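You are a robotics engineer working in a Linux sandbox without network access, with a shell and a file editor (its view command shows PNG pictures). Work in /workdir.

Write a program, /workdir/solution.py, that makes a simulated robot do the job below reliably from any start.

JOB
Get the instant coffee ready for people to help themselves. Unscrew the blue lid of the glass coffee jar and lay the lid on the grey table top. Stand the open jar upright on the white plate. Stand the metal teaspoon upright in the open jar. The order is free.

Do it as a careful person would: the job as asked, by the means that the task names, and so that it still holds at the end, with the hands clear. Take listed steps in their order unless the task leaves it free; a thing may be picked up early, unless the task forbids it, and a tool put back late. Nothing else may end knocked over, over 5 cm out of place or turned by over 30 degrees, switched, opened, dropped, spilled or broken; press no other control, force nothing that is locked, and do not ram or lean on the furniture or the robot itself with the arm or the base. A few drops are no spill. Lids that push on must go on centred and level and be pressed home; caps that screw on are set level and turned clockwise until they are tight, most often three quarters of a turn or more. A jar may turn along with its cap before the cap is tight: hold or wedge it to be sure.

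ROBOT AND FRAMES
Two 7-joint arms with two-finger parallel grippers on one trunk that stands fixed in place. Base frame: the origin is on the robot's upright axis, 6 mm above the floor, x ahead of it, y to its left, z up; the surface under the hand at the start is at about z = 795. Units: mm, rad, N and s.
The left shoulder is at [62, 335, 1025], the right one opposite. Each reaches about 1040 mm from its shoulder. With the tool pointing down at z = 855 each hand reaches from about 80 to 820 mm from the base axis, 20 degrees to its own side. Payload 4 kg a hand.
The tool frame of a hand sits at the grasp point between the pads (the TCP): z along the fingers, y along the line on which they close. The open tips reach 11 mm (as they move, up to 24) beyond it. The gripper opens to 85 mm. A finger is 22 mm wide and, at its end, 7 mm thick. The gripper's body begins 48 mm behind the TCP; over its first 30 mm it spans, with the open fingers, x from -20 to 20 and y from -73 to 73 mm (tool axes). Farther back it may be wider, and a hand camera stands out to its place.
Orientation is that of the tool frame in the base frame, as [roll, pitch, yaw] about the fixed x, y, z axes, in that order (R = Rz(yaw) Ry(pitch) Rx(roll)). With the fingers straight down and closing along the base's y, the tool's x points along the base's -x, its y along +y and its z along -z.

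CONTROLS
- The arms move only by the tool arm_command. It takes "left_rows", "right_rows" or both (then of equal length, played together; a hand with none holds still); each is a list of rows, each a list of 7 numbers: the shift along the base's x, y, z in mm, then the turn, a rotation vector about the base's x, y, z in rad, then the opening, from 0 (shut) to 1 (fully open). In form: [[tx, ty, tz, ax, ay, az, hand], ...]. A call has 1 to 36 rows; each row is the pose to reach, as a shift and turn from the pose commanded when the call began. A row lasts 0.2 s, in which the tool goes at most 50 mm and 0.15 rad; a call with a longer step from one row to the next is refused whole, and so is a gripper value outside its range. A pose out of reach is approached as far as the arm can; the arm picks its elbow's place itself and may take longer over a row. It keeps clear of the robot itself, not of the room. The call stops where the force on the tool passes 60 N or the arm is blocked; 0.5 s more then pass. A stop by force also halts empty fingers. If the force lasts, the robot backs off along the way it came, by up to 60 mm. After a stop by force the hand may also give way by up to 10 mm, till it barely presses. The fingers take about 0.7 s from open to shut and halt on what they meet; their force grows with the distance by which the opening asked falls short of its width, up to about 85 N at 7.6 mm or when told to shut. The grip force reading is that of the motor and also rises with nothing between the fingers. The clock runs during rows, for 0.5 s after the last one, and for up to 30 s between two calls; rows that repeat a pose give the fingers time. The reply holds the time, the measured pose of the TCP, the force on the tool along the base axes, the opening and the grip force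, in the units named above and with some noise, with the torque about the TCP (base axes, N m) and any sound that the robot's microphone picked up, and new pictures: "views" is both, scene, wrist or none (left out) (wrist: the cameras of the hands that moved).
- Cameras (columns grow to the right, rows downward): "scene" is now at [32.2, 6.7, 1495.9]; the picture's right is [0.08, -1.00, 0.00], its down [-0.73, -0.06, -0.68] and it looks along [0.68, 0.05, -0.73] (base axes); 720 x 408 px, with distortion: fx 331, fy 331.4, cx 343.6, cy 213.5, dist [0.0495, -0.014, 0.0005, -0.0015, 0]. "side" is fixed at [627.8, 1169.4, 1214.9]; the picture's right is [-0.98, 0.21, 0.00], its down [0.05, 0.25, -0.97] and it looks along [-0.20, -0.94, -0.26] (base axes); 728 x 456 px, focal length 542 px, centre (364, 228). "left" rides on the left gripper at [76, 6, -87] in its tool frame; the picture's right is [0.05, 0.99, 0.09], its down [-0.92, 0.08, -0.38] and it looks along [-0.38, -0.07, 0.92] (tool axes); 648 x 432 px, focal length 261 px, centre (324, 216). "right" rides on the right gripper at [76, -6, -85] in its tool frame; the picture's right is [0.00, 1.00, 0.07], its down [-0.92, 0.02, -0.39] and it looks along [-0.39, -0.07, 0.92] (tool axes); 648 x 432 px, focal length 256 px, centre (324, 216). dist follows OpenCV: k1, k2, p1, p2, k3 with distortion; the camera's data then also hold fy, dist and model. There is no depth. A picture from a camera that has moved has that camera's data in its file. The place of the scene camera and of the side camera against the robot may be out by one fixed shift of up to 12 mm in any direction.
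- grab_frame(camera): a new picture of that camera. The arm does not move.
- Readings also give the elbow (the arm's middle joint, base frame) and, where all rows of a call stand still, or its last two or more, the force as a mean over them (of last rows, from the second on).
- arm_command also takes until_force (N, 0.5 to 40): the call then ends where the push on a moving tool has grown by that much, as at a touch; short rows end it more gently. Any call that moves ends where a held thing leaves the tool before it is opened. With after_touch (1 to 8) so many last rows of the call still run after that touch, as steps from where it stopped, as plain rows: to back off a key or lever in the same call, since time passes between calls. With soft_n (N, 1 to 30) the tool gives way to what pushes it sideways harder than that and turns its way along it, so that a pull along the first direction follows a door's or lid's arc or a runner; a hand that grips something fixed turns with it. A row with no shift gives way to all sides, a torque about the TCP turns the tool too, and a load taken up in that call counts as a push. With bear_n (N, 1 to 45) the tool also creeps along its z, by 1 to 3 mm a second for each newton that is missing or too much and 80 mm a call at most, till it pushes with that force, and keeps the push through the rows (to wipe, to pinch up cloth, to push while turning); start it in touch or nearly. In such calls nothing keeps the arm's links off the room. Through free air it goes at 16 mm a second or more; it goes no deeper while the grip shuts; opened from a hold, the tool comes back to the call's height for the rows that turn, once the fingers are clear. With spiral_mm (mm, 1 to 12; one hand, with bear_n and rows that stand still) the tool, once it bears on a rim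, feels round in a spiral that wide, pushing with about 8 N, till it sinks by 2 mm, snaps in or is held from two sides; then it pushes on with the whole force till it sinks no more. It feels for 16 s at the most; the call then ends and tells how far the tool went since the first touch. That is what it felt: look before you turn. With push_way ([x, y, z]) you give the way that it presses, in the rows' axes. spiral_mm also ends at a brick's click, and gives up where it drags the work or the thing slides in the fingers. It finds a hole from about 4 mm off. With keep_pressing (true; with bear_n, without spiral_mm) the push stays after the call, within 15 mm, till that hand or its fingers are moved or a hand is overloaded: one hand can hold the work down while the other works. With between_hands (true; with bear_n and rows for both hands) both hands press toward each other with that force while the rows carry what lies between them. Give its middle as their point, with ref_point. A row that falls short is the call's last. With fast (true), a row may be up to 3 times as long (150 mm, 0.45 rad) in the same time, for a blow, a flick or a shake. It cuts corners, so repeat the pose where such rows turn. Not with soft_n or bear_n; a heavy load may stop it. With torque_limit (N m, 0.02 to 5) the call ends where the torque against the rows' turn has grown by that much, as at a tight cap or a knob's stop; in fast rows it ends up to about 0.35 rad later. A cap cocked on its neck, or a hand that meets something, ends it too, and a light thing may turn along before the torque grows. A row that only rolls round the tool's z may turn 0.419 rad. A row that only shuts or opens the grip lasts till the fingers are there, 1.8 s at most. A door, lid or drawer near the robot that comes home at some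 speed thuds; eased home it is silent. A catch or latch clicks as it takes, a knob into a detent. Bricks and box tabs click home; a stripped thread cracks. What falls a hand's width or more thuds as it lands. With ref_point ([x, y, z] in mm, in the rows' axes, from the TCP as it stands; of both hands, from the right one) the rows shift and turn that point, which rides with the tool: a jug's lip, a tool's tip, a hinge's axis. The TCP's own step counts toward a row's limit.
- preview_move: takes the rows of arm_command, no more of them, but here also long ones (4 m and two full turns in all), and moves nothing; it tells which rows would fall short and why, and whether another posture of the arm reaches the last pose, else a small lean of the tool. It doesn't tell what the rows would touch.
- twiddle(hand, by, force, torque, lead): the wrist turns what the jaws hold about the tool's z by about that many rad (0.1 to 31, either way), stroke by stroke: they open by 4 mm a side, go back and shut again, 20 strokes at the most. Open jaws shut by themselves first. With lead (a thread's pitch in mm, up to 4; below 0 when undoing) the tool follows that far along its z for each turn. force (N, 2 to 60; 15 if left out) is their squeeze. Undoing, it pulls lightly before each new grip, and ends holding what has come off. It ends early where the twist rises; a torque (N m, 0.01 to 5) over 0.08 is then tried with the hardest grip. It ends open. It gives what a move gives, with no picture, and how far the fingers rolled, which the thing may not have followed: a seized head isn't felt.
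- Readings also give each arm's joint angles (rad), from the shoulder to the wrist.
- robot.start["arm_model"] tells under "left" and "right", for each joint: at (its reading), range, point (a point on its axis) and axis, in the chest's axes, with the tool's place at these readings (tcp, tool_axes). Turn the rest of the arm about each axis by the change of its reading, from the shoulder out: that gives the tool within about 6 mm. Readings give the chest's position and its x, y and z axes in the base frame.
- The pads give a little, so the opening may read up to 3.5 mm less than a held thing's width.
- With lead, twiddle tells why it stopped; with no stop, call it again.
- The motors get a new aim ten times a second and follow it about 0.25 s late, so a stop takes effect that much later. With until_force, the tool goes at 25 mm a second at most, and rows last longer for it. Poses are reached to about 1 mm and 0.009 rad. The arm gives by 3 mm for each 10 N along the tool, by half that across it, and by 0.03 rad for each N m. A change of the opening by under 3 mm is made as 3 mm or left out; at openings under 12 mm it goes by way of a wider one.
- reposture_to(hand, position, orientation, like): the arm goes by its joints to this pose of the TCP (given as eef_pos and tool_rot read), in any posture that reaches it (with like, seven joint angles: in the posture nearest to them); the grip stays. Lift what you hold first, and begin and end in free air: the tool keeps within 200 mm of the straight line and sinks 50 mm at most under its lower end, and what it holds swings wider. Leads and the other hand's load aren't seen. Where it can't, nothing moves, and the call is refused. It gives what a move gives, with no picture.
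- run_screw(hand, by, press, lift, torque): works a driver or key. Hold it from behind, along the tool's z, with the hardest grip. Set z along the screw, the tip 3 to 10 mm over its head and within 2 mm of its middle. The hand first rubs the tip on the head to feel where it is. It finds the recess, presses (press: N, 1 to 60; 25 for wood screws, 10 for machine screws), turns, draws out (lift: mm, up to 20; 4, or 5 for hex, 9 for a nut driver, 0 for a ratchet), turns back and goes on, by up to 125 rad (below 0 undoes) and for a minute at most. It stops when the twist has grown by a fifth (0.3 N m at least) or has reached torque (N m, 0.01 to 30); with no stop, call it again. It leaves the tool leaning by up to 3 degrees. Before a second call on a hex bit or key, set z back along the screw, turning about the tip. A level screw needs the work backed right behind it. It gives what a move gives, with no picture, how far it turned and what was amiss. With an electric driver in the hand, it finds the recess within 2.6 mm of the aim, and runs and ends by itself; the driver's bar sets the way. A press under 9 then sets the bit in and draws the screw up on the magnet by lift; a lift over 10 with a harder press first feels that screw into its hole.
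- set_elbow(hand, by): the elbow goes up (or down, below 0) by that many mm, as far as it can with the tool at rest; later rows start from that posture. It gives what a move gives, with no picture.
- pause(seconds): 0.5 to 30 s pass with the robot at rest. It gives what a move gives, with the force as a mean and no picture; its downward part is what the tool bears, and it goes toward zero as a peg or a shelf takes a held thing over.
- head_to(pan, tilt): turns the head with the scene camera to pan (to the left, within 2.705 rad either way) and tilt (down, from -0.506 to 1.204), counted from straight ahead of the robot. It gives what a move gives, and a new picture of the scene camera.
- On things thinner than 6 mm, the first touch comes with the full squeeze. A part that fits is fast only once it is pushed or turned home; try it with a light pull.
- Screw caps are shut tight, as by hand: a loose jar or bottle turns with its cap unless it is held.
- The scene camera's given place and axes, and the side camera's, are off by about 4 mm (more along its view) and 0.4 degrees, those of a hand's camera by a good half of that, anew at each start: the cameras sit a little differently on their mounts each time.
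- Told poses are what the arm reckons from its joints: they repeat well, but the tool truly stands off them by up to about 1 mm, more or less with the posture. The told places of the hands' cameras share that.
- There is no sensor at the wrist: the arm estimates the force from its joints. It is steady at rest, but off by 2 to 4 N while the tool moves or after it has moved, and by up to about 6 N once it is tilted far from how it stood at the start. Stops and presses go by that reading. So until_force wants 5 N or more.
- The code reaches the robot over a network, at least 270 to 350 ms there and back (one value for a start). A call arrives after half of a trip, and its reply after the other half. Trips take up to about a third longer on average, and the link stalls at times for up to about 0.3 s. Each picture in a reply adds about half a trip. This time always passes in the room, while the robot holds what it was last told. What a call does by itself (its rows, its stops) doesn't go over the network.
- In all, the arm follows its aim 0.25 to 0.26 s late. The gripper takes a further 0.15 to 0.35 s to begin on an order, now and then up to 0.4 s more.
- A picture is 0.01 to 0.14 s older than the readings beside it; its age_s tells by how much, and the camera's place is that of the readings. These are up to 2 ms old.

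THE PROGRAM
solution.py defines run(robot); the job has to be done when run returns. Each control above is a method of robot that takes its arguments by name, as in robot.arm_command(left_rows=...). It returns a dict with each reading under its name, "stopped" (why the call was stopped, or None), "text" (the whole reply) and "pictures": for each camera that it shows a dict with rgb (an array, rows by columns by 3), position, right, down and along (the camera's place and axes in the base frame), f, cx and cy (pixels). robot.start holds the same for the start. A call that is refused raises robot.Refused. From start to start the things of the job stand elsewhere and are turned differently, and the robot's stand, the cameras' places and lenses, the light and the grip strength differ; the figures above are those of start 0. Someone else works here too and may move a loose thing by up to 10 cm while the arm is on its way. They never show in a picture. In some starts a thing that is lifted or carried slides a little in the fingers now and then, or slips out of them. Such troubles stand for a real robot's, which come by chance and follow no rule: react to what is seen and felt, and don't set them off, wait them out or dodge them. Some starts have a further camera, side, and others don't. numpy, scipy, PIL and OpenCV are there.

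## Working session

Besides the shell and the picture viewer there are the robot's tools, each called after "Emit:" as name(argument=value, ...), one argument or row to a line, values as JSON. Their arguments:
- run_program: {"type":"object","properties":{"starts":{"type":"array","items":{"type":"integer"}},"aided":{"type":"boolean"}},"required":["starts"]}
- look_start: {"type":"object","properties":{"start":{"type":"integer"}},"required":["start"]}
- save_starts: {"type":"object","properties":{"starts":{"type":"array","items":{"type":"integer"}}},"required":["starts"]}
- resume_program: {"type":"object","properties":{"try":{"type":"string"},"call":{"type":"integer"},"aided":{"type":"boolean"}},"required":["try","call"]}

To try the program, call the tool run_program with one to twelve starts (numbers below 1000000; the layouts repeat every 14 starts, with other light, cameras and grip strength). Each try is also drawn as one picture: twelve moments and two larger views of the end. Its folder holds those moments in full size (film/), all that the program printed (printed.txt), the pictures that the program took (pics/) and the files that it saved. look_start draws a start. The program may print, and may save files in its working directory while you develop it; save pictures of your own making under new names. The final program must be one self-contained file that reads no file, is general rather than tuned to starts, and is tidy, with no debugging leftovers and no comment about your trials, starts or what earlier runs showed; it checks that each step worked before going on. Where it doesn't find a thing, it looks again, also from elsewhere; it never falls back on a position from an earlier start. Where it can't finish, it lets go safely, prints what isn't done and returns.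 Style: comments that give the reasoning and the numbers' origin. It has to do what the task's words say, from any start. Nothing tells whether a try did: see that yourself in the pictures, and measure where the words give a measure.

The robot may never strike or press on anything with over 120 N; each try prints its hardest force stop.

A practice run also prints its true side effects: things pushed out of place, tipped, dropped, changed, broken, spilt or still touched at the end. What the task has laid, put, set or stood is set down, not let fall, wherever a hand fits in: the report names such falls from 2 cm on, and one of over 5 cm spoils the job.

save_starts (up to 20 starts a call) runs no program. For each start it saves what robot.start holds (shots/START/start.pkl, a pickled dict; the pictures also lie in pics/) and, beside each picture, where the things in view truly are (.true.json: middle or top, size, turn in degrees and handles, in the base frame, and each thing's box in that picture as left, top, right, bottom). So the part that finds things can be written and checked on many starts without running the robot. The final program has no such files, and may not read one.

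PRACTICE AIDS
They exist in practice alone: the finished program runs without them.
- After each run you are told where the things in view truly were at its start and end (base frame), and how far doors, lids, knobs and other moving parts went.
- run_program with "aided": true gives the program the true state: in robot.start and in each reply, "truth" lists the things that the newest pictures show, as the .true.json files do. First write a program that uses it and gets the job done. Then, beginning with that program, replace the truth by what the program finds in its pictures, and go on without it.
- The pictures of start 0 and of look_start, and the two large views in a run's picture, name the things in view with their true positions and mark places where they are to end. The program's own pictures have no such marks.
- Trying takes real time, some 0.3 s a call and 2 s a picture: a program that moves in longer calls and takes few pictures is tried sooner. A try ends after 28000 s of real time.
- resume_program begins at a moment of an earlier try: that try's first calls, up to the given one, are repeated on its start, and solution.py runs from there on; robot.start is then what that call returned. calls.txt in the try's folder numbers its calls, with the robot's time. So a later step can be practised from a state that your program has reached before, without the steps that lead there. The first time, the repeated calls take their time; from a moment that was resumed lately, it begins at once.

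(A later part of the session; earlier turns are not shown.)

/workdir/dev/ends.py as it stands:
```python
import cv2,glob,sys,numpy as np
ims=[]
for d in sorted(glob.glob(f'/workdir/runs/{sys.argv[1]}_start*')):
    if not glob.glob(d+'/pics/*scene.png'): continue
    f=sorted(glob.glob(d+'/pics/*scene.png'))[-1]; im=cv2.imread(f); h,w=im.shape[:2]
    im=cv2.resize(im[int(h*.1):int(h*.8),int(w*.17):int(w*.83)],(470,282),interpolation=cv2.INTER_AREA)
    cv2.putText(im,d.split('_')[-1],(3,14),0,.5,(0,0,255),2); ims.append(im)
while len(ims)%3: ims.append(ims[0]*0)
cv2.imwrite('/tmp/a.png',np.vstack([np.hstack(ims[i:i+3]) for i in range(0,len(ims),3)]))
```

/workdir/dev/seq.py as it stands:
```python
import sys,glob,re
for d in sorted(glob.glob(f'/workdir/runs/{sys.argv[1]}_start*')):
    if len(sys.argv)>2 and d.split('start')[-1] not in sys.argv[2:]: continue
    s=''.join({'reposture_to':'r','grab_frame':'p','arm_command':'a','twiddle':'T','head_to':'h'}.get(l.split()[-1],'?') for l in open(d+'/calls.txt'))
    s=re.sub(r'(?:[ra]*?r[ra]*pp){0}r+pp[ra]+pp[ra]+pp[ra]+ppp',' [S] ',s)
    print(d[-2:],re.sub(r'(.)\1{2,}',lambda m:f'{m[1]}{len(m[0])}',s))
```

View /tmp/b.png

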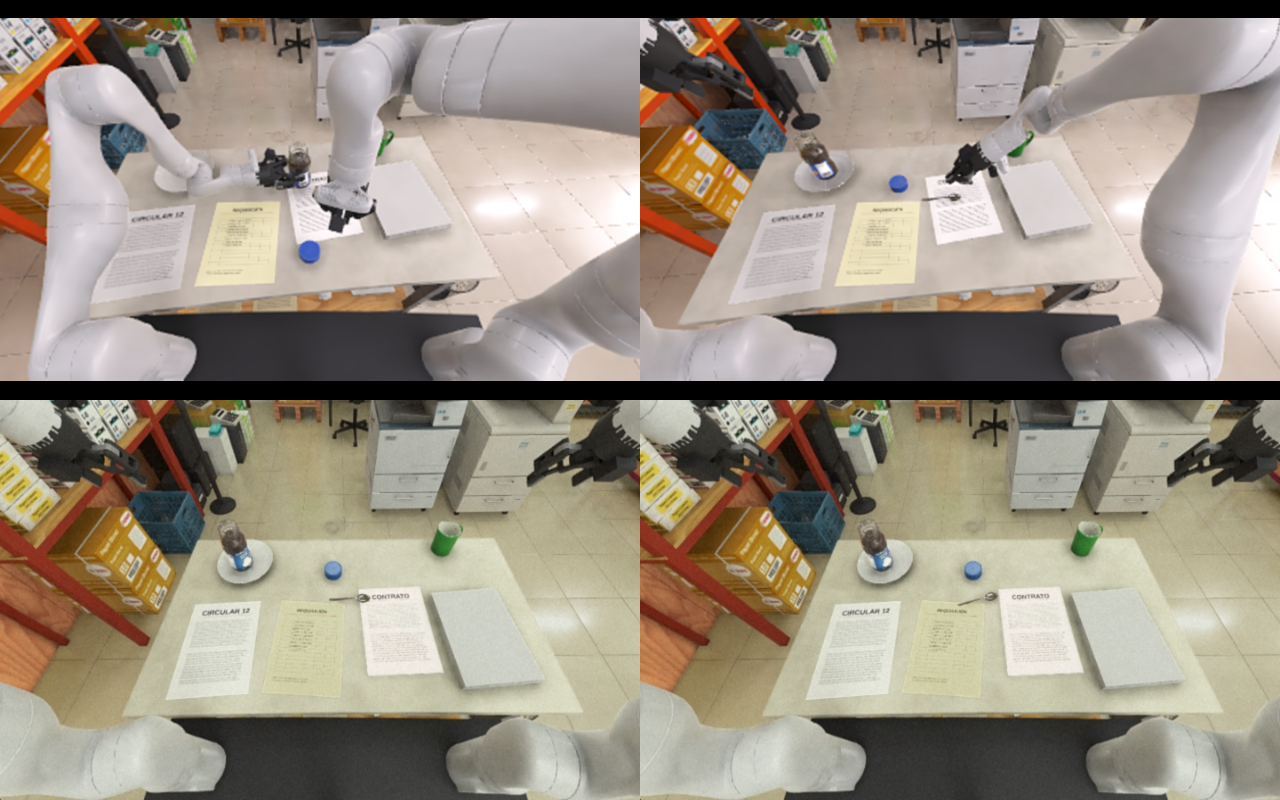

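Emit:
run_program(
  starts=[175,176,177,178,179,180,181,182,183,184,185,186],
)

```text
start 175: the program ran to its end; ended at 380 s after 134 calls; force stops 0; side effects: none; picture: runs/066_start175/film.png
truly, at the start (base frame, mm): coffee jar middle [638.0, -32.0, 882.0], turned -80.0 degrees; sorting table top top [543.0, -26.0, 800.0], turned -89.0 degrees; side plate middle [746.0, 177.0, 810.0], turned 36.0 degrees; teaspoon middle [661.0, -301.0, 807.0], turned 8.0 degrees; lid middle [638.0, -32.0, 954.0], turned -39.0 degrees; original contract middle [427.0, -230.0, 802.0], turned -87.0 degrees; requisition form middle [421.0, 102.0, 800.0], its own corners [[288.0, 217.0, 800.0], [276.0, 2.0, 800.0], [555.0, -13.0, 800.0], [566.0, 203.0, 800.0]], 100% lying open; blank paper block middle [426.0, -491.0, 815.0], turned -98.0 degrees
truly, at the end (base frame, mm): coffee jar middle [746.0, 179.0, 888.0], turned -55.0 degrees; sorting table top top [543.0, -26.0, 800.0], turned -89.0 degrees; side plate middle [746.0, 177.0, 810.0], turned 36.0 degrees; teaspoon middle [746.0, 173.0, 892.0], turned -70.0 degrees; blank paper block middle [426.0, -491.0, 815.0], turned -98.0 degrees; circular middle [417.0, 372.0, 800.0], its own corners [[270.0, 470.0, 800.0], [285.0, 255.0, 800.0], [563.0, 274.0, 800.0], [548.0, 490.0, 800.0]], 100% lying open; mug middle [712.0, -493.0, 848.0], turned -148.0 degrees
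Done: the lid lies on the table, and the jar stands on the plate with the spoon in it.

start 176: the program ran to its end; ended at 414 s after 141 calls; force stops 0; side effects: none; picture: runs/066_start176/film.png
truly, at the start (base frame, mm): coffee jar middle [757.0, -219.0, 872.0], turned -164.0 degrees; sorting table top top [496.0, -26.0, 790.0], turned -94.0 degrees; side plate middle [691.0, -9.0, 800.0], turned -67.0 degrees; teaspoon middle [599.0, -363.0, 797.0], turned 166.0 degrees; blank paper block middle [342.0, -459.0, 805.0], turned -90.0 degrees; requisition form middle [384.0, 111.0, 791.0], its own corners [[260.0, 237.0, 791.0], [231.0, 23.0, 791.0], [508.0, -14.0, 791.0], [536.0, 200.0, 791.0]], 100% lying open; original contract middle [365.0, -164.0, 792.0], turned -91.0 degrees; mug middle [637.0, -476.0, 838.0], turned -144.0 degrees; lid middle [757.0, -219.0, 944.0], turned -164.0 degrees
truly, at the end (base frame, mm): coffee jar middle [691.0, -10.0, 878.0], turned -143.0 degrees; sorting table top top [496.0, -26.0, 790.0], turned -94.0 degrees; side plate middle [691.0, -9.0, 800.0], turned -67.0 degrees; teaspoon middle [688.0, -9.0, 888.0], turned -43.0 degrees; mug middle [637.0, -476.0, 838.0], turned -144.0 degrees; blank paper block middle [342.0, -459.0, 805.0], turned -90.0 degrees; circular middle [401.0, 381.0, 791.0], its own corners [[262.0, 490.0, 791.0], [260.0, 274.0, 791.0], [539.0, 271.0, 791.0], [541.0, 487.0, 791.0]], 100% lying open
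Done: the lid lies on the table, and the jar stands on the plate with the spoon in it.

start 177: the program ran to its end; ended at 522 s after 179 calls; force stops 0; side effects: none; picture: runs/066_start177/film.png
truly, at the start (base frame, mm): coffee jar middle [632.0, -65.0, 872.0], turned -165.0 degrees; sorting table top top [454.0, -9.0, 790.0], turned -91.0 degrees; side plate middle [646.0, 331.0, 800.0], turned -25.0 degrees; teaspoon middle [601.0, -222.0, 797.0], turned 165.0 degrees; lid middle [632.0, -65.0, 944.0], turned -85.0 degrees; original contract middle [405.0, -151.0, 792.0], turned -97.0 degrees; requisition form middle [336.0, 123.0, 790.0], its own corners [[206.0, 242.0, 790.0], [188.0, 27.0, 790.0], [466.0, 4.0, 790.0], [484.0, 219.0, 790.0]], 100% lying open; blank paper block middle [378.0, -471.0, 805.0], turned -89.0 degrees
truly, at the end (base frame, mm): coffee jar middle [649.0, 331.0, 878.0], turned -139.0 degrees; sorting table top top [454.0, -9.0, 790.0], turned -91.0 degrees; side plate middle [646.0, 331.0, 800.0], turned -25.0 degrees; teaspoon middle [649.0, 324.0, 880.0], turned -79.0 degrees; blank paper block middle [378.0, -471.0, 805.0], turned -89.0 degrees; mug middle [665.0, -424.0, 838.0], turned -136.0 degrees; lid middle [583.0, -307.0, 803.0], turned -42.0 degrees; circular middle [340.0, 393.0, 790.0], its own corners [[196.0, 496.0, 790.0], [204.0, 280.0, 790.0], [483.0, 290.0, 790.0], [475.0, 506.0, 790.0]], 100% lying open
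Setback: the spoon could not be passed on as it was held
Done: the lid lies on the table, and the jar stands on the plate with the spoon in it.

start 178: the program ran to its end; ended at 397 s after 137 calls; force stops 0; side effects: none; picture: runs/066_start178/film.png
truly, at the start (base frame, mm): coffee jar middle [724.0, -106.0, 881.0], turned 75.0 degrees; sorting table top top [621.0, -125.0, 800.0], turned -85.0 degrees; side plate middle [751.0, 166.0, 809.0], turned 43.0 degrees; teaspoon middle [849.0, -150.0, 807.0], turned -95.0 degrees; requisition form middle [490.0, -7.0, 800.0], its own corners [[348.0, 98.0, 800.0], [353.0, -118.0, 800.0], [632.0, -112.0, 800.0], [627.0, 104.0, 800.0]], 100% lying open; circular middle [465.0, 262.0, 800.0], its own corners [[312.0, 349.0, 800.0], [343.0, 135.0, 800.0], [619.0, 175.0, 800.0], [588.0, 389.0, 800.0]], 100% lying open
truly, at the end (base frame, mm): coffee jar middle [753.0, 166.0, 887.0], turned 57.0 degrees; sorting table top top [621.0, -125.0, 800.0], turned -85.0 degrees; side plate middle [751.0, 166.0, 809.0], turned 43.0 degrees; teaspoon middle [753.0, 159.0, 894.0], turned -100.0 degrees; blank paper block middle [594.0, -572.0, 814.0], turned -94.0 degrees; lid middle [659.0, 320.0, 812.0], turned 43.0 degrees; original contract middle [608.0, -311.0, 801.0], turned -90.0 degrees; circular middle [465.0, 262.0, 800.0], its own corners [[312.0, 349.0, 800.0], [343.0, 135.0, 800.0], [619.0, 175.0, 800.0], [588.0, 389.0, 800.0]], 100% lying open
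Done: the lid lies on the table, and the jar stands on the plate with the spoon in it.

start 179: the program ran to its end; ended at 415 s after 141 calls; force stops 0; side effects: none; picture: runs/066_start179/film.png
truly, at the start (base frame, mm): coffee jar middle [713.0, 47.0, 878.0], turned -147.0 degrees; sorting table top top [492.0, 92.0, 796.0], turned -85.0 degrees; side plate middle [627.0, 460.0, 806.0], turned -12.0 degrees; teaspoon middle [762.0, -126.0, 803.0], turned -53.0 degrees; requisition form middle [361.0, 210.0, 797.0], its own corners [[219.0, 315.0, 797.0], [224.0, 99.0, 797.0], [503.0, 106.0, 797.0], [498.0, 322.0, 797.0]], 100% lying open; original contract middle [494.0, -38.0, 798.0], turned -79.0 degrees; lid middle [713.0, 47.0, 950.0], turned -128.0 degrees; blank paper block middle [515.0, -310.0, 811.0], turned -78.0 degrees
truly, at the end (base frame, mm): coffee jar middle [629.0, 457.0, 884.0], turned -119.0 degrees; sorting table top top [492.0, 92.0, 796.0], turned -85.0 degrees; side plate middle [627.0, 460.0, 806.0], turned -12.0 degrees; teaspoon middle [627.0, 450.0, 888.0], turned -63.0 degrees; blank paper block middle [515.0, -310.0, 811.0], turned -78.0 degrees; circular middle [335.0, 479.0, 797.0], its own corners [[182.0, 566.0, 797.0], [213.0, 352.0, 797.0], [489.0, 393.0, 797.0], [458.0, 606.0, 797.0]], 100% lying open
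Done: the lid lies on the table, and the jar stands on the plate with the spoon in it.

start 180: the program ran to its end; ended at 416 s after 136 calls; force stops 0; side effects: none; picture: runs/066_start180/film.png
truly, at the start (base frame, mm): coffee jar middle [724.0, -82.0, 877.0], turned -116.0 degrees; sorting table top top [610.0, -96.0, 796.0], turned -97.0 degrees; side plate middle [804.0, 267.0, 806.0], turned 74.0 degrees; teaspoon middle [770.0, -281.0, 803.0], turned 128.0 degrees; requisition form middle [507.0, 47.0, 796.0], its own corners [[391.0, 180.0, 796.0], [349.0, -32.0, 796.0], [623.0, -85.0, 796.0], [665.0, 127.0, 796.0]], 100% lying open; original contract middle [508.0, -266.0, 798.0], turned -118.0 degrees; lid middle [724.0, -82.0, 950.0], turned -72.0 degrees
truly, at the end (base frame, mm): coffee jar middle [806.0, 267.0, 883.0], turned -90.0 degrees; sorting table top top [610.0, -96.0, 796.0], turned -97.0 degrees; side plate middle [804.0, 267.0, 806.0], turned 74.0 degrees; teaspoon middle [806.0, 265.0, 891.0], turned -57.0 degrees; blank paper block middle [418.0, -545.0, 811.0], turned -98.0 degrees; circular middle [540.0, 315.0, 796.0], its own corners [[408.0, 433.0, 796.0], [393.0, 217.0, 796.0], [672.0, 198.0, 796.0], [687.0, 413.0, 796.0]], 100% lying open; original contract middle [508.0, -266.0, 798.0], turned -118.0 degrees; mug middle [713.0, -593.0, 843.0], turned -46.0 degrees; lid middle [696.0, -348.0, 809.0], turned -38.0 degrees
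Done: the lid lies on the table, and the jar stands on the plate with the spoon in it.

start 181: the program ran to its end; ended at 414 s after 143 calls; force stops 0; side effects: none; picture: runs/066_start181/film.png
truly, at the start (base frame, mm): coffee jar middle [684.0, -80.0, 883.0], turned -60.0 degrees; sorting table top top [513.0, 0.0, 801.0], turned -94.0 degrees; side plate middle [717.0, 375.0, 811.0], turned 169.0 degrees; teaspoon middle [603.0, -205.0, 808.0], turned 82.0 degrees; requisition form middle [404.0, 139.0, 802.0], its own corners [[282.0, 266.0, 802.0], [250.0, 53.0, 802.0], [526.0, 12.0, 802.0], [558.0, 225.0, 802.0]], 100% lying open; original contract middle [422.0, -108.0, 803.0], turned -95.0 degrees; lid middle [684.0, -80.0, 955.0], turned -46.0 degrees
truly, at the end (base frame, mm): coffee jar middle [715.0, 378.0, 889.0], turned -31.0 degrees; sorting table top top [513.0, 0.0, 801.0], turned -94.0 degrees; side plate middle [717.0, 375.0, 811.0], turned 169.0 degrees; teaspoon middle [715.0, 376.0, 889.0], turned -80.0 degrees; blank paper block middle [380.0, -446.0, 816.0], turned -101.0 degrees; circular middle [425.0, 408.0, 802.0], its own corners [[288.0, 520.0, 802.0], [283.0, 304.0, 802.0], [562.0, 297.0, 802.0], [567.0, 512.0, 802.0]], 100% lying open; mug middle [717.0, -366.0, 849.0], turned -90.0 degrees
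Done: the lid lies on the table, and the jar stands on the plate with the spoon in it.

start 182: the program ran to its end; ended at 397 s after 139 calls; force stops 0; side effects: none; picture: runs/066_start182/film.png
truly, at the start (base frame, mm): coffee jar middle [738.0, 64.0, 876.0], turned -178.0 degrees; sorting table top top [524.0, 60.0, 795.0], turned -85.0 degrees; side plate middle [694.0, 361.0, 804.0], turned 163.0 degrees; teaspoon middle [661.0, -61.0, 802.0], turned 92.0 degrees; requisition form middle [394.0, 180.0, 795.0], its own corners [[253.0, 287.0, 795.0], [255.0, 71.0, 795.0], [534.0, 74.0, 795.0], [532.0, 290.0, 795.0]], 100% lying open; original contract middle [461.0, -126.0, 796.0], turned -76.0 degrees; lid middle [738.0, 64.0, 948.0], turned -178.0 degrees; circular middle [372.0, 449.0, 795.0], its own corners [[220.0, 538.0, 795.0], [248.0, 324.0, 795.0], [525.0, 361.0, 795.0], [496.0, 575.0, 795.0]], 100% lying open; blank paper block middle [422.0, -409.0, 809.0], turned -89.0 degrees
truly, at the end (base frame, mm): coffee jar middle [694.0, 360.0, 882.0], turned -162.0 degrees; sorting table top top [524.0, 60.0, 795.0], turned -85.0 degrees; side plate middle [694.0, 361.0, 804.0], turned 163.0 degrees; teaspoon middle [692.0, 355.0, 883.0], turned -68.0 degrees; blank paper block middle [422.0, -409.0, 809.0], turned -89.0 degrees; circular middle [372.0, 449.0, 795.0], its own corners [[220.0, 538.0, 795.0], [248.0, 324.0, 795.0], [525.0, 361.0, 795.0], [496.0, 575.0, 795.0]], 100% lying open; mug middle [681.0, -306.0, 842.0], turned -92.0 degrees
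Done: the lid lies on the table, and the jar stands on the plate with the spoon in it.

start 183: the program ran to its end; ended at 1619 s after 507 calls; force stops 0; side effects: none; picture: runs/066_start183/film.png
truly, at the start (base frame, mm): coffee jar middle [573.0, 147.0, 885.0], turned -58.0 degrees; sorting table top top [462.0, -41.0, 803.0], turned -89.0 degrees; side plate middle [636.0, 339.0, 813.0], turned 102.0 degrees; teaspoon middle [623.0, -104.0, 810.0], turned -3.0 degrees; lid middle [572.0, 147.0, 957.0], turned -58.0 degrees; original contract middle [393.0, -192.0, 805.0], turned -87.0 degrees; requisition form middle [340.0, 88.0, 803.0], its own corners [[207.0, 203.0, 803.0], [195.0, -12.0, 804.0], [473.0, -28.0, 803.0], [486.0, 187.0, 803.0]], 100% lying open; circular middle [337.0, 358.0, 803.0], its own corners [[191.0, 456.0, 803.0], [205.0, 241.0, 803.0], [483.0, 259.0, 803.0], [470.0, 474.0, 803.0]], 100% lying open
truly, at the end (base frame, mm): coffee jar middle [640.0, 333.0, 891.0], turned -33.0 degrees; sorting table top top [462.0, -41.0, 803.0], turned -89.0 degrees; side plate middle [636.0, 339.0, 813.0], turned 102.0 degrees; teaspoon middle [641.0, 330.0, 889.0], turned 89.0 degrees; blank paper block middle [366.0, -436.0, 818.0], turned -84.0 degrees; circular middle [337.0, 358.0, 803.0], its own corners [[191.0, 456.0, 803.0], [205.0, 241.0, 803.0], [483.0, 259.0, 803.0], [470.0, 474.0, 803.0]], 100% lying open
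Setback: the fingers missed the spoon
Setback: stopped (right hand): the held thing left the tool; the commanded pose is now the measured one
Setback: the spoon is not where it was
Setback: the spoon is not where it was
Setback: the spoon is not where it was
Setback: the spoon was not picked up
Setback: the spoon is not where it was
Setback: the spoon is not where it was
Setback: the spoon is not where it was
Setback: the spoon was not picked up
Setback: the spoon is not where it was
Setback: the spoon is not where it was
Setback: the spoon is not where it was
Setback: the spoon is not where it was
Setback: the spoon was not picked up
Setback: the spoon is not where it was
Setback: the spoon is not where it was
Setback: the spoon is not where it was
Setback: the spoon is not where it was
Setback: the spoon was not picked up
Setback: the spoon is not where it was
Setback: the spoon is not where it was
Setback: the spoon is not where it was
Setback: the spoon was not picked up
Setback: the spoon is not where it was
Setback: the spoon is not where it was
Setback: the spoon is not where it was
Setback: the spoon is not where it was
Setback: the spoon was not picked up
Setback: the spoon is not where it was
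Setback: the spoon is not where it was
Setback: the spoon is not where it was
Setback: the spoon is not where it was
Setback: the spoon was not picked up
Setback: the spoon is not where it was
Setback: the spoon is not where it was
Setback: the spoon is not where it was
Setback: the spoon is not where it was
Setback: the spoon was not picked up
Setback: the spoon is not where it was
Setback: the spoon is not where it was
Setback: the spoon was not picked up
Setback: the spoon is not where it was
Setback: the spoon is not where it was
Setback: the spoon is not where it was
Setback: the spoon was not picked up
Setback: the spoon is not where it was
Setback: the spoon is not where it was
Setback: the spoon is not where it was
Setback: the spoon is not where it was
Setback: the spoon was not picked up
Done: the lid lies on the table, and the jar stands on the plate with the spoon in it.

start 184: the program ran to its end; ended at 401 s after 136 calls; force stops 0; side effects: none; picture: runs/066_start184/film.png
truly, at the start (base frame, mm): coffee jar middle [643.0, 52.0, 889.0], turned -67.0 degrees; sorting table top top [502.0, -31.0, 808.0], turned -96.0 degrees; side plate middle [709.0, 257.0, 818.0], turned 179.0 degrees; teaspoon middle [728.0, -281.0, 815.0], turned 107.0 degrees; original contract middle [384.0, -181.0, 810.0], turned -106.0 degrees; lid middle [643.0, 52.0, 961.0], turned -67.0 degrees; requisition form middle [397.0, 111.0, 808.0], its own corners [[279.0, 242.0, 808.0], [241.0, 30.0, 808.0], [515.0, -20.0, 808.0], [554.0, 193.0, 808.0]], 100% lying open
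truly, at the end (base frame, mm): coffee jar middle [710.0, 259.0, 896.0], turned -50.0 degrees; sorting table top top [502.0, -31.0, 808.0], turned -96.0 degrees; side plate middle [709.0, 257.0, 818.0], turned 179.0 degrees; teaspoon middle [708.0, 262.0, 902.0], turned -108.0 degrees; mug middle [643.0, -465.0, 855.0], turned -37.0 degrees; circular middle [426.0, 380.0, 808.0], its own corners [[293.0, 495.0, 808.0], [281.0, 280.0, 808.0], [560.0, 264.0, 808.0], [572.0, 480.0, 808.0]], 100% lying open; blank paper block middle [335.0, -474.0, 823.0], turned -101.0 degrees
Done: the lid lies on the table, and the jar stands on the plate with the spoon in it.

start 185: the program ran to its end; ended at 456 s after 166 calls; force stops 0; side effects: none; picture: runs/066_start185/film.png
truly, at the start (base frame, mm): coffee jar middle [490.0, 115.0, 883.0], turned 179.0 degrees; sorting table top top [542.0, -1.0, 801.0], turned 85.0 degrees; side plate middle [325.0, -136.0, 811.0], turned -96.0 degrees; teaspoon middle [304.0, 31.0, 808.0], turned 53.0 degrees; lid middle [490.0, 115.0, 955.0], turned -124.0 degrees
truly, at the end (base frame, mm): coffee jar middle [327.0, -137.0, 889.0], turned -146.0 degrees; sorting table top top [542.0, -1.0, 801.0], turned 85.0 degrees; side plate middle [325.0, -136.0, 811.0], turned -96.0 degrees; teaspoon middle [325.0, -126.0, 893.0], turned 76.0 degrees; mug middle [421.0, 503.0, 849.0], turned 65.0 degrees; circular middle [627.0, -410.0, 801.0], its own corners [[763.0, -523.0, 801.0], [770.0, -307.0, 801.0], [491.0, -297.0, 801.0], [484.0, -513.0, 801.0]], 100% lying open; blank paper block middle [692.0, 455.0, 816.0], turned 85.0 degrees
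Setback: stopped in row 5 (left hand): the held thing left the tool; the commanded pose is now the measured one
Done: the lid lies on the table, and the jar stands on the plate with the spoon in it.

start 186: the program ran to its end; ended at 374 s after 133 calls; force stops 0; side effects: none; picture: runs/066_start186/film.png
truly, at the start (base frame, mm): coffee jar middle [678.0, -154.0, 889.0], turned -7.0 degrees; sorting table top top [457.0, -55.0, 808.0], turned -91.0 degrees; side plate middle [663.0, 181.0, 818.0], turned -128.0 degrees; teaspoon middle [531.0, -125.0, 815.0], turned 70.0 degrees; lid middle [678.0, -154.0, 962.0], turned 10.0 degrees; requisition form middle [339.0, 77.0, 808.0], its own corners [[210.0, 197.0, 808.0], [191.0, -19.0, 808.0], [469.0, -43.0, 808.0], [488.0, 172.0, 808.0]], 100% lying open; original contract middle [354.0, -268.0, 810.0], turned -72.0 degrees; circular middle [344.0, 347.0, 808.0], its own corners [[201.0, 450.0, 808.0], [208.0, 234.0, 808.0], [487.0, 244.0, 808.0], [479.0, 460.0, 808.0]], 100% lying open
truly, at the end (base frame, mm): coffee jar middle [664.0, 182.0, 896.0], turned 0.0 degrees; sorting table top top [457.0, -55.0, 808.0], turned -91.0 degrees; side plate middle [663.0, 181.0, 818.0], turned -128.0 degrees; teaspoon middle [664.0, 177.0, 898.0], turned -111.0 degrees; mug middle [598.0, -566.0, 855.0], turned -135.0 degrees; lid middle [608.0, 355.0, 821.0], turned -32.0 degrees; blank paper block middle [318.0, -520.0, 823.0], turned -82.0 degrees; circular middle [344.0, 347.0, 808.0], its own corners [[201.0, 450.0, 808.0], [208.0, 234.0, 808.0], [487.0, 244.0, 808.0], [479.0, 460.0, 808.0]], 100% lying open; original contract middle [354.0, -268.0, 810.0], turned -72.0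 degrees
Done: the lid lies on the table, and the jar stands on the plate with the spoon in it.
```

```bash
cd /workdir && python dev/ends.py 066 && python dev/seq.py 066 177 183 185 | cut -c1-1200; ls runs/066_start183/pics | grep png | tr '\n' ' '; grep -n "not where it was" -n solution.py; grep -n "^def \|^class \|    def " solution.py
```

```text
77 h [S] r3papaarpaaTa3ra7raarpa8 [S] rpara6rara5rra5ra [S] rrpara6rara5r5ppaapa6rrara [S] 
83 h [S] r3papa5rrpaaTa12rraarpa8 [S] rpara7ra [S] rpara6rara [S] rrprprp [S] rrprrprp [S] rrpr3prprp [S] r3prprrprrp [S] rrprprp [S] rrprrprprp [S] rrprrprrprp [S] r3prprprp [S] rprp [S] rrprrprp [S] rrprprrprrp [S] rrprpara6rara6r4ppaapa6rara [S] 
85 h [S] r3papa4rparpaaTa3ra14 [S] rpara7ra [S] rrpara6r3ara5r4ppaapa6rara [S] 
000_left.png 000_right.png 000_scene.png 000_side.png 001_scene.png 009_left.png 010_right.png 014_left.png 015_right.png 019_left.png 020_right.png 024_left.png 025_right.png 026_scene.png 032_left.png 034_left.png 046_right.png 073_right.png 092_left.png 093_right.png 096_left.png 097_right.png 100_left.png 101_right.png 105_left.png 106_right.png 107_scene.png 110_right.png 126_left.png 127_right.png 130_left.png 131_right.png 134_left.png 135_right.png 139_left.png 140_right.png 141_scene.png 144_right.png 161_left.png 162_right.png 165_left.png 166_right.png 169_left.png 170_right.png 173_left.png 174_right.png 175_scene.png 179_right.png 181_right.png 184_right.png 188_left.png 189_right.png 192_left.png 193_right.png 197_left.png 198_right.png 201_left.png 202_right.png 203_scene.png 206_right.png 210_right.png 212_right.png 217_left.png 218_right.png 221_left.png 222_right.png 225_left.png 226_right.png 229_left.png 230_right.png 231_scene.png 234_left.png 239_right.png 241_right.png 243_right.png 249_left.png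 250_right.png 253_left.png 254_right.png 257_left.png 258_right.png 261_left.png 262_right.png 263_scene.png 267_right.png 270_right.png 273_right.png 276_right.png 282_left.png 283_right.png 286_left.png 287_right.png 290_left.png 291_right.png 294_left.png 295_right.png 296_scene.png 299_right.png 301_right.png 304_right.png 309_left.png 310_right.png 313_left.png 314_right.png 317_left.png 318_right.png 321_left.png 322_right.png 323_scene.png 326_right.png 329_right.png 332_right.png 334_right.png 339_left.png 340_right.png 343_left.png 344_right.png 347_left.png 348_right.png 352_left.png 353_right.png 354_scene.png 357_right.png 360_left.png 364_right.png 366_right.png 370_left.png 371_right.png 374_left.png 375_right.png 378_left.png 379_right.png 382_left.png 383_right.png 384_scene.png 388_right.png 390_right.png 392_right.png 395_right.png 400_left.png 401_right.png 404_left.png 405_right.png 408_left.png 409_right.png 412_left.png 413_right.png 414_scene.png 416_right.png 418_right.png 423_left.png 424_right.png 427_left.png 428_right.png 431_left.png 432_right.png 436_left.png 437_right.png 438_scene.png 441_right.png 444_right.png 446_right.png 450_left.png 451_right.png 454_left.png 455_right.png 459_left.png 460_right.png 463_left.png 464_right.png 465_scene.png 468_right.png 470_right.png 473_left.png 476_right.png 481_left.png 482_right.png 485_left.png 486_right.png 489_left.png 490_right.png 493_left.png 494_right.png 495_scene.png 498_right.png 500_right.png 523_right.png 524_left.png 527_left.png 540_left.png 541_right.png 544_left.png 545_right.png 548_left.png 549_right.png 552_left.png 553_right.png 554_scene.png 1040:            raise Setback("the jar is not where it was")
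1212:            raise Setback(f"the {name} is not where it was")
50:def unit(vector):
54:def heading(angle):
58:def bearing(vector):
62:def wrap(angle):
66:def apart(a, b):
71:def make_pose(position, z, x):
80:def shift(vector):
86:def turn(vector, centre=(0, 0, 0)):
94:def turn_between(start, end):
98:def placed(pose, points):
102:def grid(xs, ys, zs=0.0):
108:def rings(profile, count=12):
114:def tube(start, end, radius):
122:def tip_reach(opening):
128:def hand_parts(opening):
145:class Arm:
148:    def __init__(self, start, hand):
166:    def chain(self, angles):
174:    def solve(self, pose, coming_from=None, any_roll=False):
198:    def follow(self, poses, angles=None):
208:    def stages(self, start, end):
220:    def parts(self, angles, on_tool):
236:def cell_of(place):
241:def around(place):
246:def local_contrast(image, reach):
252:class View:
255:    def __init__(self, picture, screens=(), correction=0.0):
275:    def covered(self, screens, shape):
285:    def hide(self, screens):
289:    def project(self, points):
300:    def at(self, image, points, nudge=0.0):
308:def search(score, start, spans, step):
318:def camera_error(pictures_and_tools):
331:    def dark_on_light(errors):
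341:def table_height(views, guess):
344:    def agreement(height):
354:def silhouette(view, profile, foot):
369:def fit_outline(views, colour, profile, foot, stages):
372:    def score(feet):
375:            def drop(image, reach):
400:def disc_mean(image, radius):
405:def peaks(scores, count, gap):
411:def columns(views, colour, where, base, heights, radius, vote=np.nanmin):
426:def find_lid(views, where, bases):
443:def find_jar(views, where, base, expected=None):
459:def find_clear_jar(views, where, base):
466:def find_mug(views, where, table):
481:def edge_field(view, points):
491:def along_outline(field, outline):
502:    def correlate(image, kernel):
510:def find_plate(views, where, table):
520:def flat_edges(views, table):
526:def find_table_top(views, head_view, table, rough_middle):
540:    def two_sides(angle, width, counted):
552:    def rectangle(angle):
563:def bare_room(views, table, on_table):
578:def spoon_outline():
588:def fit_spoon(views, guess):
594:    def pose(change):  # a unit moves the outline across itself by about 1 mm at most
597:    def edginess(changes):
616:def spoon_match(glitter, edges, angle):
622:    def excess(image, part, other_part, share):
635:def find_spoons(views, where, ground):
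675:class Setback(Exception):
679:def between(start, end, count):
685:class Rig:
688:    def __init__(self, robot):
698:    def call(self, control, **arguments):
702:    def tool(self, hand):
707:    def angles(self, hand):
710:    def width(self, hand):
713:    def held(self, hand):
719:    def holder(self, name):
726:    def parts(self, hand, angles=None, opening=None, loaded=False):
733:    def shoot(self, camera, arms_in_front=SIDE):
740:    def look(self, camera, shot=None):
744:    def gap(self, points, ignore=()):
749:    def arm_gap(self, hand, postures, opening=None):
755:    def feasible(self, hand, poses, opening, margin, ignore=("table",), coming_from=None):
762:    def strain(self, hand, poses, coming_from=None):
770:    def outward(self, hand, point):
773:    def leaning(self, hand, pose, most, pivot=None):
780:    def above(self, hand, pose, height):
783:    def move(self, hand, poses, step=40.0, force=None, correcting=False):
808:    def feel(self, hand, pose, beyond=16):
818:    def grip(self, hand, opening):
822:    def take(self, hand, name, pose):
829:    def release(self, hand, opening=FULL_OPENING):
833:    def close_on(self, hand, name):
838:    def leave(self, hand, name, way_out, opening=FULL_OPENING):
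855:    def travel(self, hand, pose):
865:        def steps(a, b):
868:        def slack(postures):
905:def stand_pose(hand, stand, offset=(0, 0)):
911:def from_line(points, start, end):
918:def cheapest(costs):
927:class Scene:
930:    def __init__(self, rig):
946:    def survey(self, spoon_wanted):
962:    def measure_table(self, views, head_view):
971:    def read(self, views, head_view, spoon_wanted):
982:        def foot_under(point):
1012:    def publish(self):
1024:    def put_jar(self, foot):
1030:    def confirms_jar(self, seen, within):
1043:    def jar_shut(self):
1046:    def on_plate(self, foot, within=PLATE_RADIUS):
1049:    def lid_on_table(self):
1054:    def misses_near(self, point, radius):
1057:    def trust(self, spoon):
1064:    def from_spoon(self, points):
1074:def lid_grips(rig, hand, lid):
1081:def lid_reach(rig, scene, hand, lid):
1094:def lid_spot_costs(rig, scene, hand, jar):
1108:def lay_lid(rig, scene):
1143:def move_lid(rig, scene):
1149:        def plan():
1152:        def see():
1166:def unscrew(rig, scene, hand):
1168:    def plan():
1175:    def see():
1199:def close_in(rig, scene, hand, name, plan, see):
1230:def side_grip(foot, azimuth):
1235:def backed(pose, distance):
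1239:def carry_path(rig, hand, angles, grip, start, goal):
1261:def opening_places(rig, scene, goal):
1264:    def carrying(foot):
1270:        def suits(foot):
1283:def paper_cost(scene, foot):
1288:def free_feet(rig, scene):
1297:def jar_routes(rig, scene):
1313:def plan_jar(rig, scene):
1318:        def awkwardness(swing):  # an arm that comes round from its own side leaves the other one more room
1333:def jar_approach(foot, azimuth):
1338:def sight_jar(rig, scene, hand):
1350:def take_jar(rig, scene, hand, azimuth):
1361:def watch(rig, hand, point, side, slopes, distances, see):
1377:def carry_jar(rig, scene, hand, goal):
1389:def set_jar_down(rig, scene, hand, level):
1397:def leave_jar(rig, scene, hand):
1406:def jar_to_plate(rig, scene, hand):
1408:    def see(view):
1431:def serve_jar(rig, scene):
1465:def handle_grip(angle, facing):
1471:def insertion(rig, hand, jar, spoon_in_tool, play=20):
1491:def handover(rig, scene, giver, spoon_in_tool, angle, margin):
1516:def grip_angle(rig, scene, hand):
1524:def pinch_opening(spoon_in_tool):
1530:def pinches(rig, scene, hand):
1556:def best_pinch(rig, scene, hand):
1569:def reach_spoon(rig, scene):
1575:    def plan():
1578:    def see():  # print scores up to 0.04; the spoon 0.05 or more, but face down, on print or the plate just 0.02
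1589:def pick_spoon(rig, scene):
1618:def lay_spoon(rig, scene, hand):
1640:def pass_spoon(rig, giver, giving, taking):
1655:def sight_spoon(rig, hand):
1660:    def see(view):  # the right swing scores 0.07 or more, the others under 0.05
1672:def sight_mouth(rig, scene, hand):
1679:def way_up(rig, hand, way_down):
1683:def lower_spoon(rig, scene, hand, poses):
1698:def stand_spoon(rig, scene, hand):
1699:    def plan():
1718:def serve_spoon(rig, scene):
1740:def clear_hands(rig, scene):
1760:def missing_steps(rig, scene):
1776:def put_down_loads(rig, scene):
1785:def run(robot):
```

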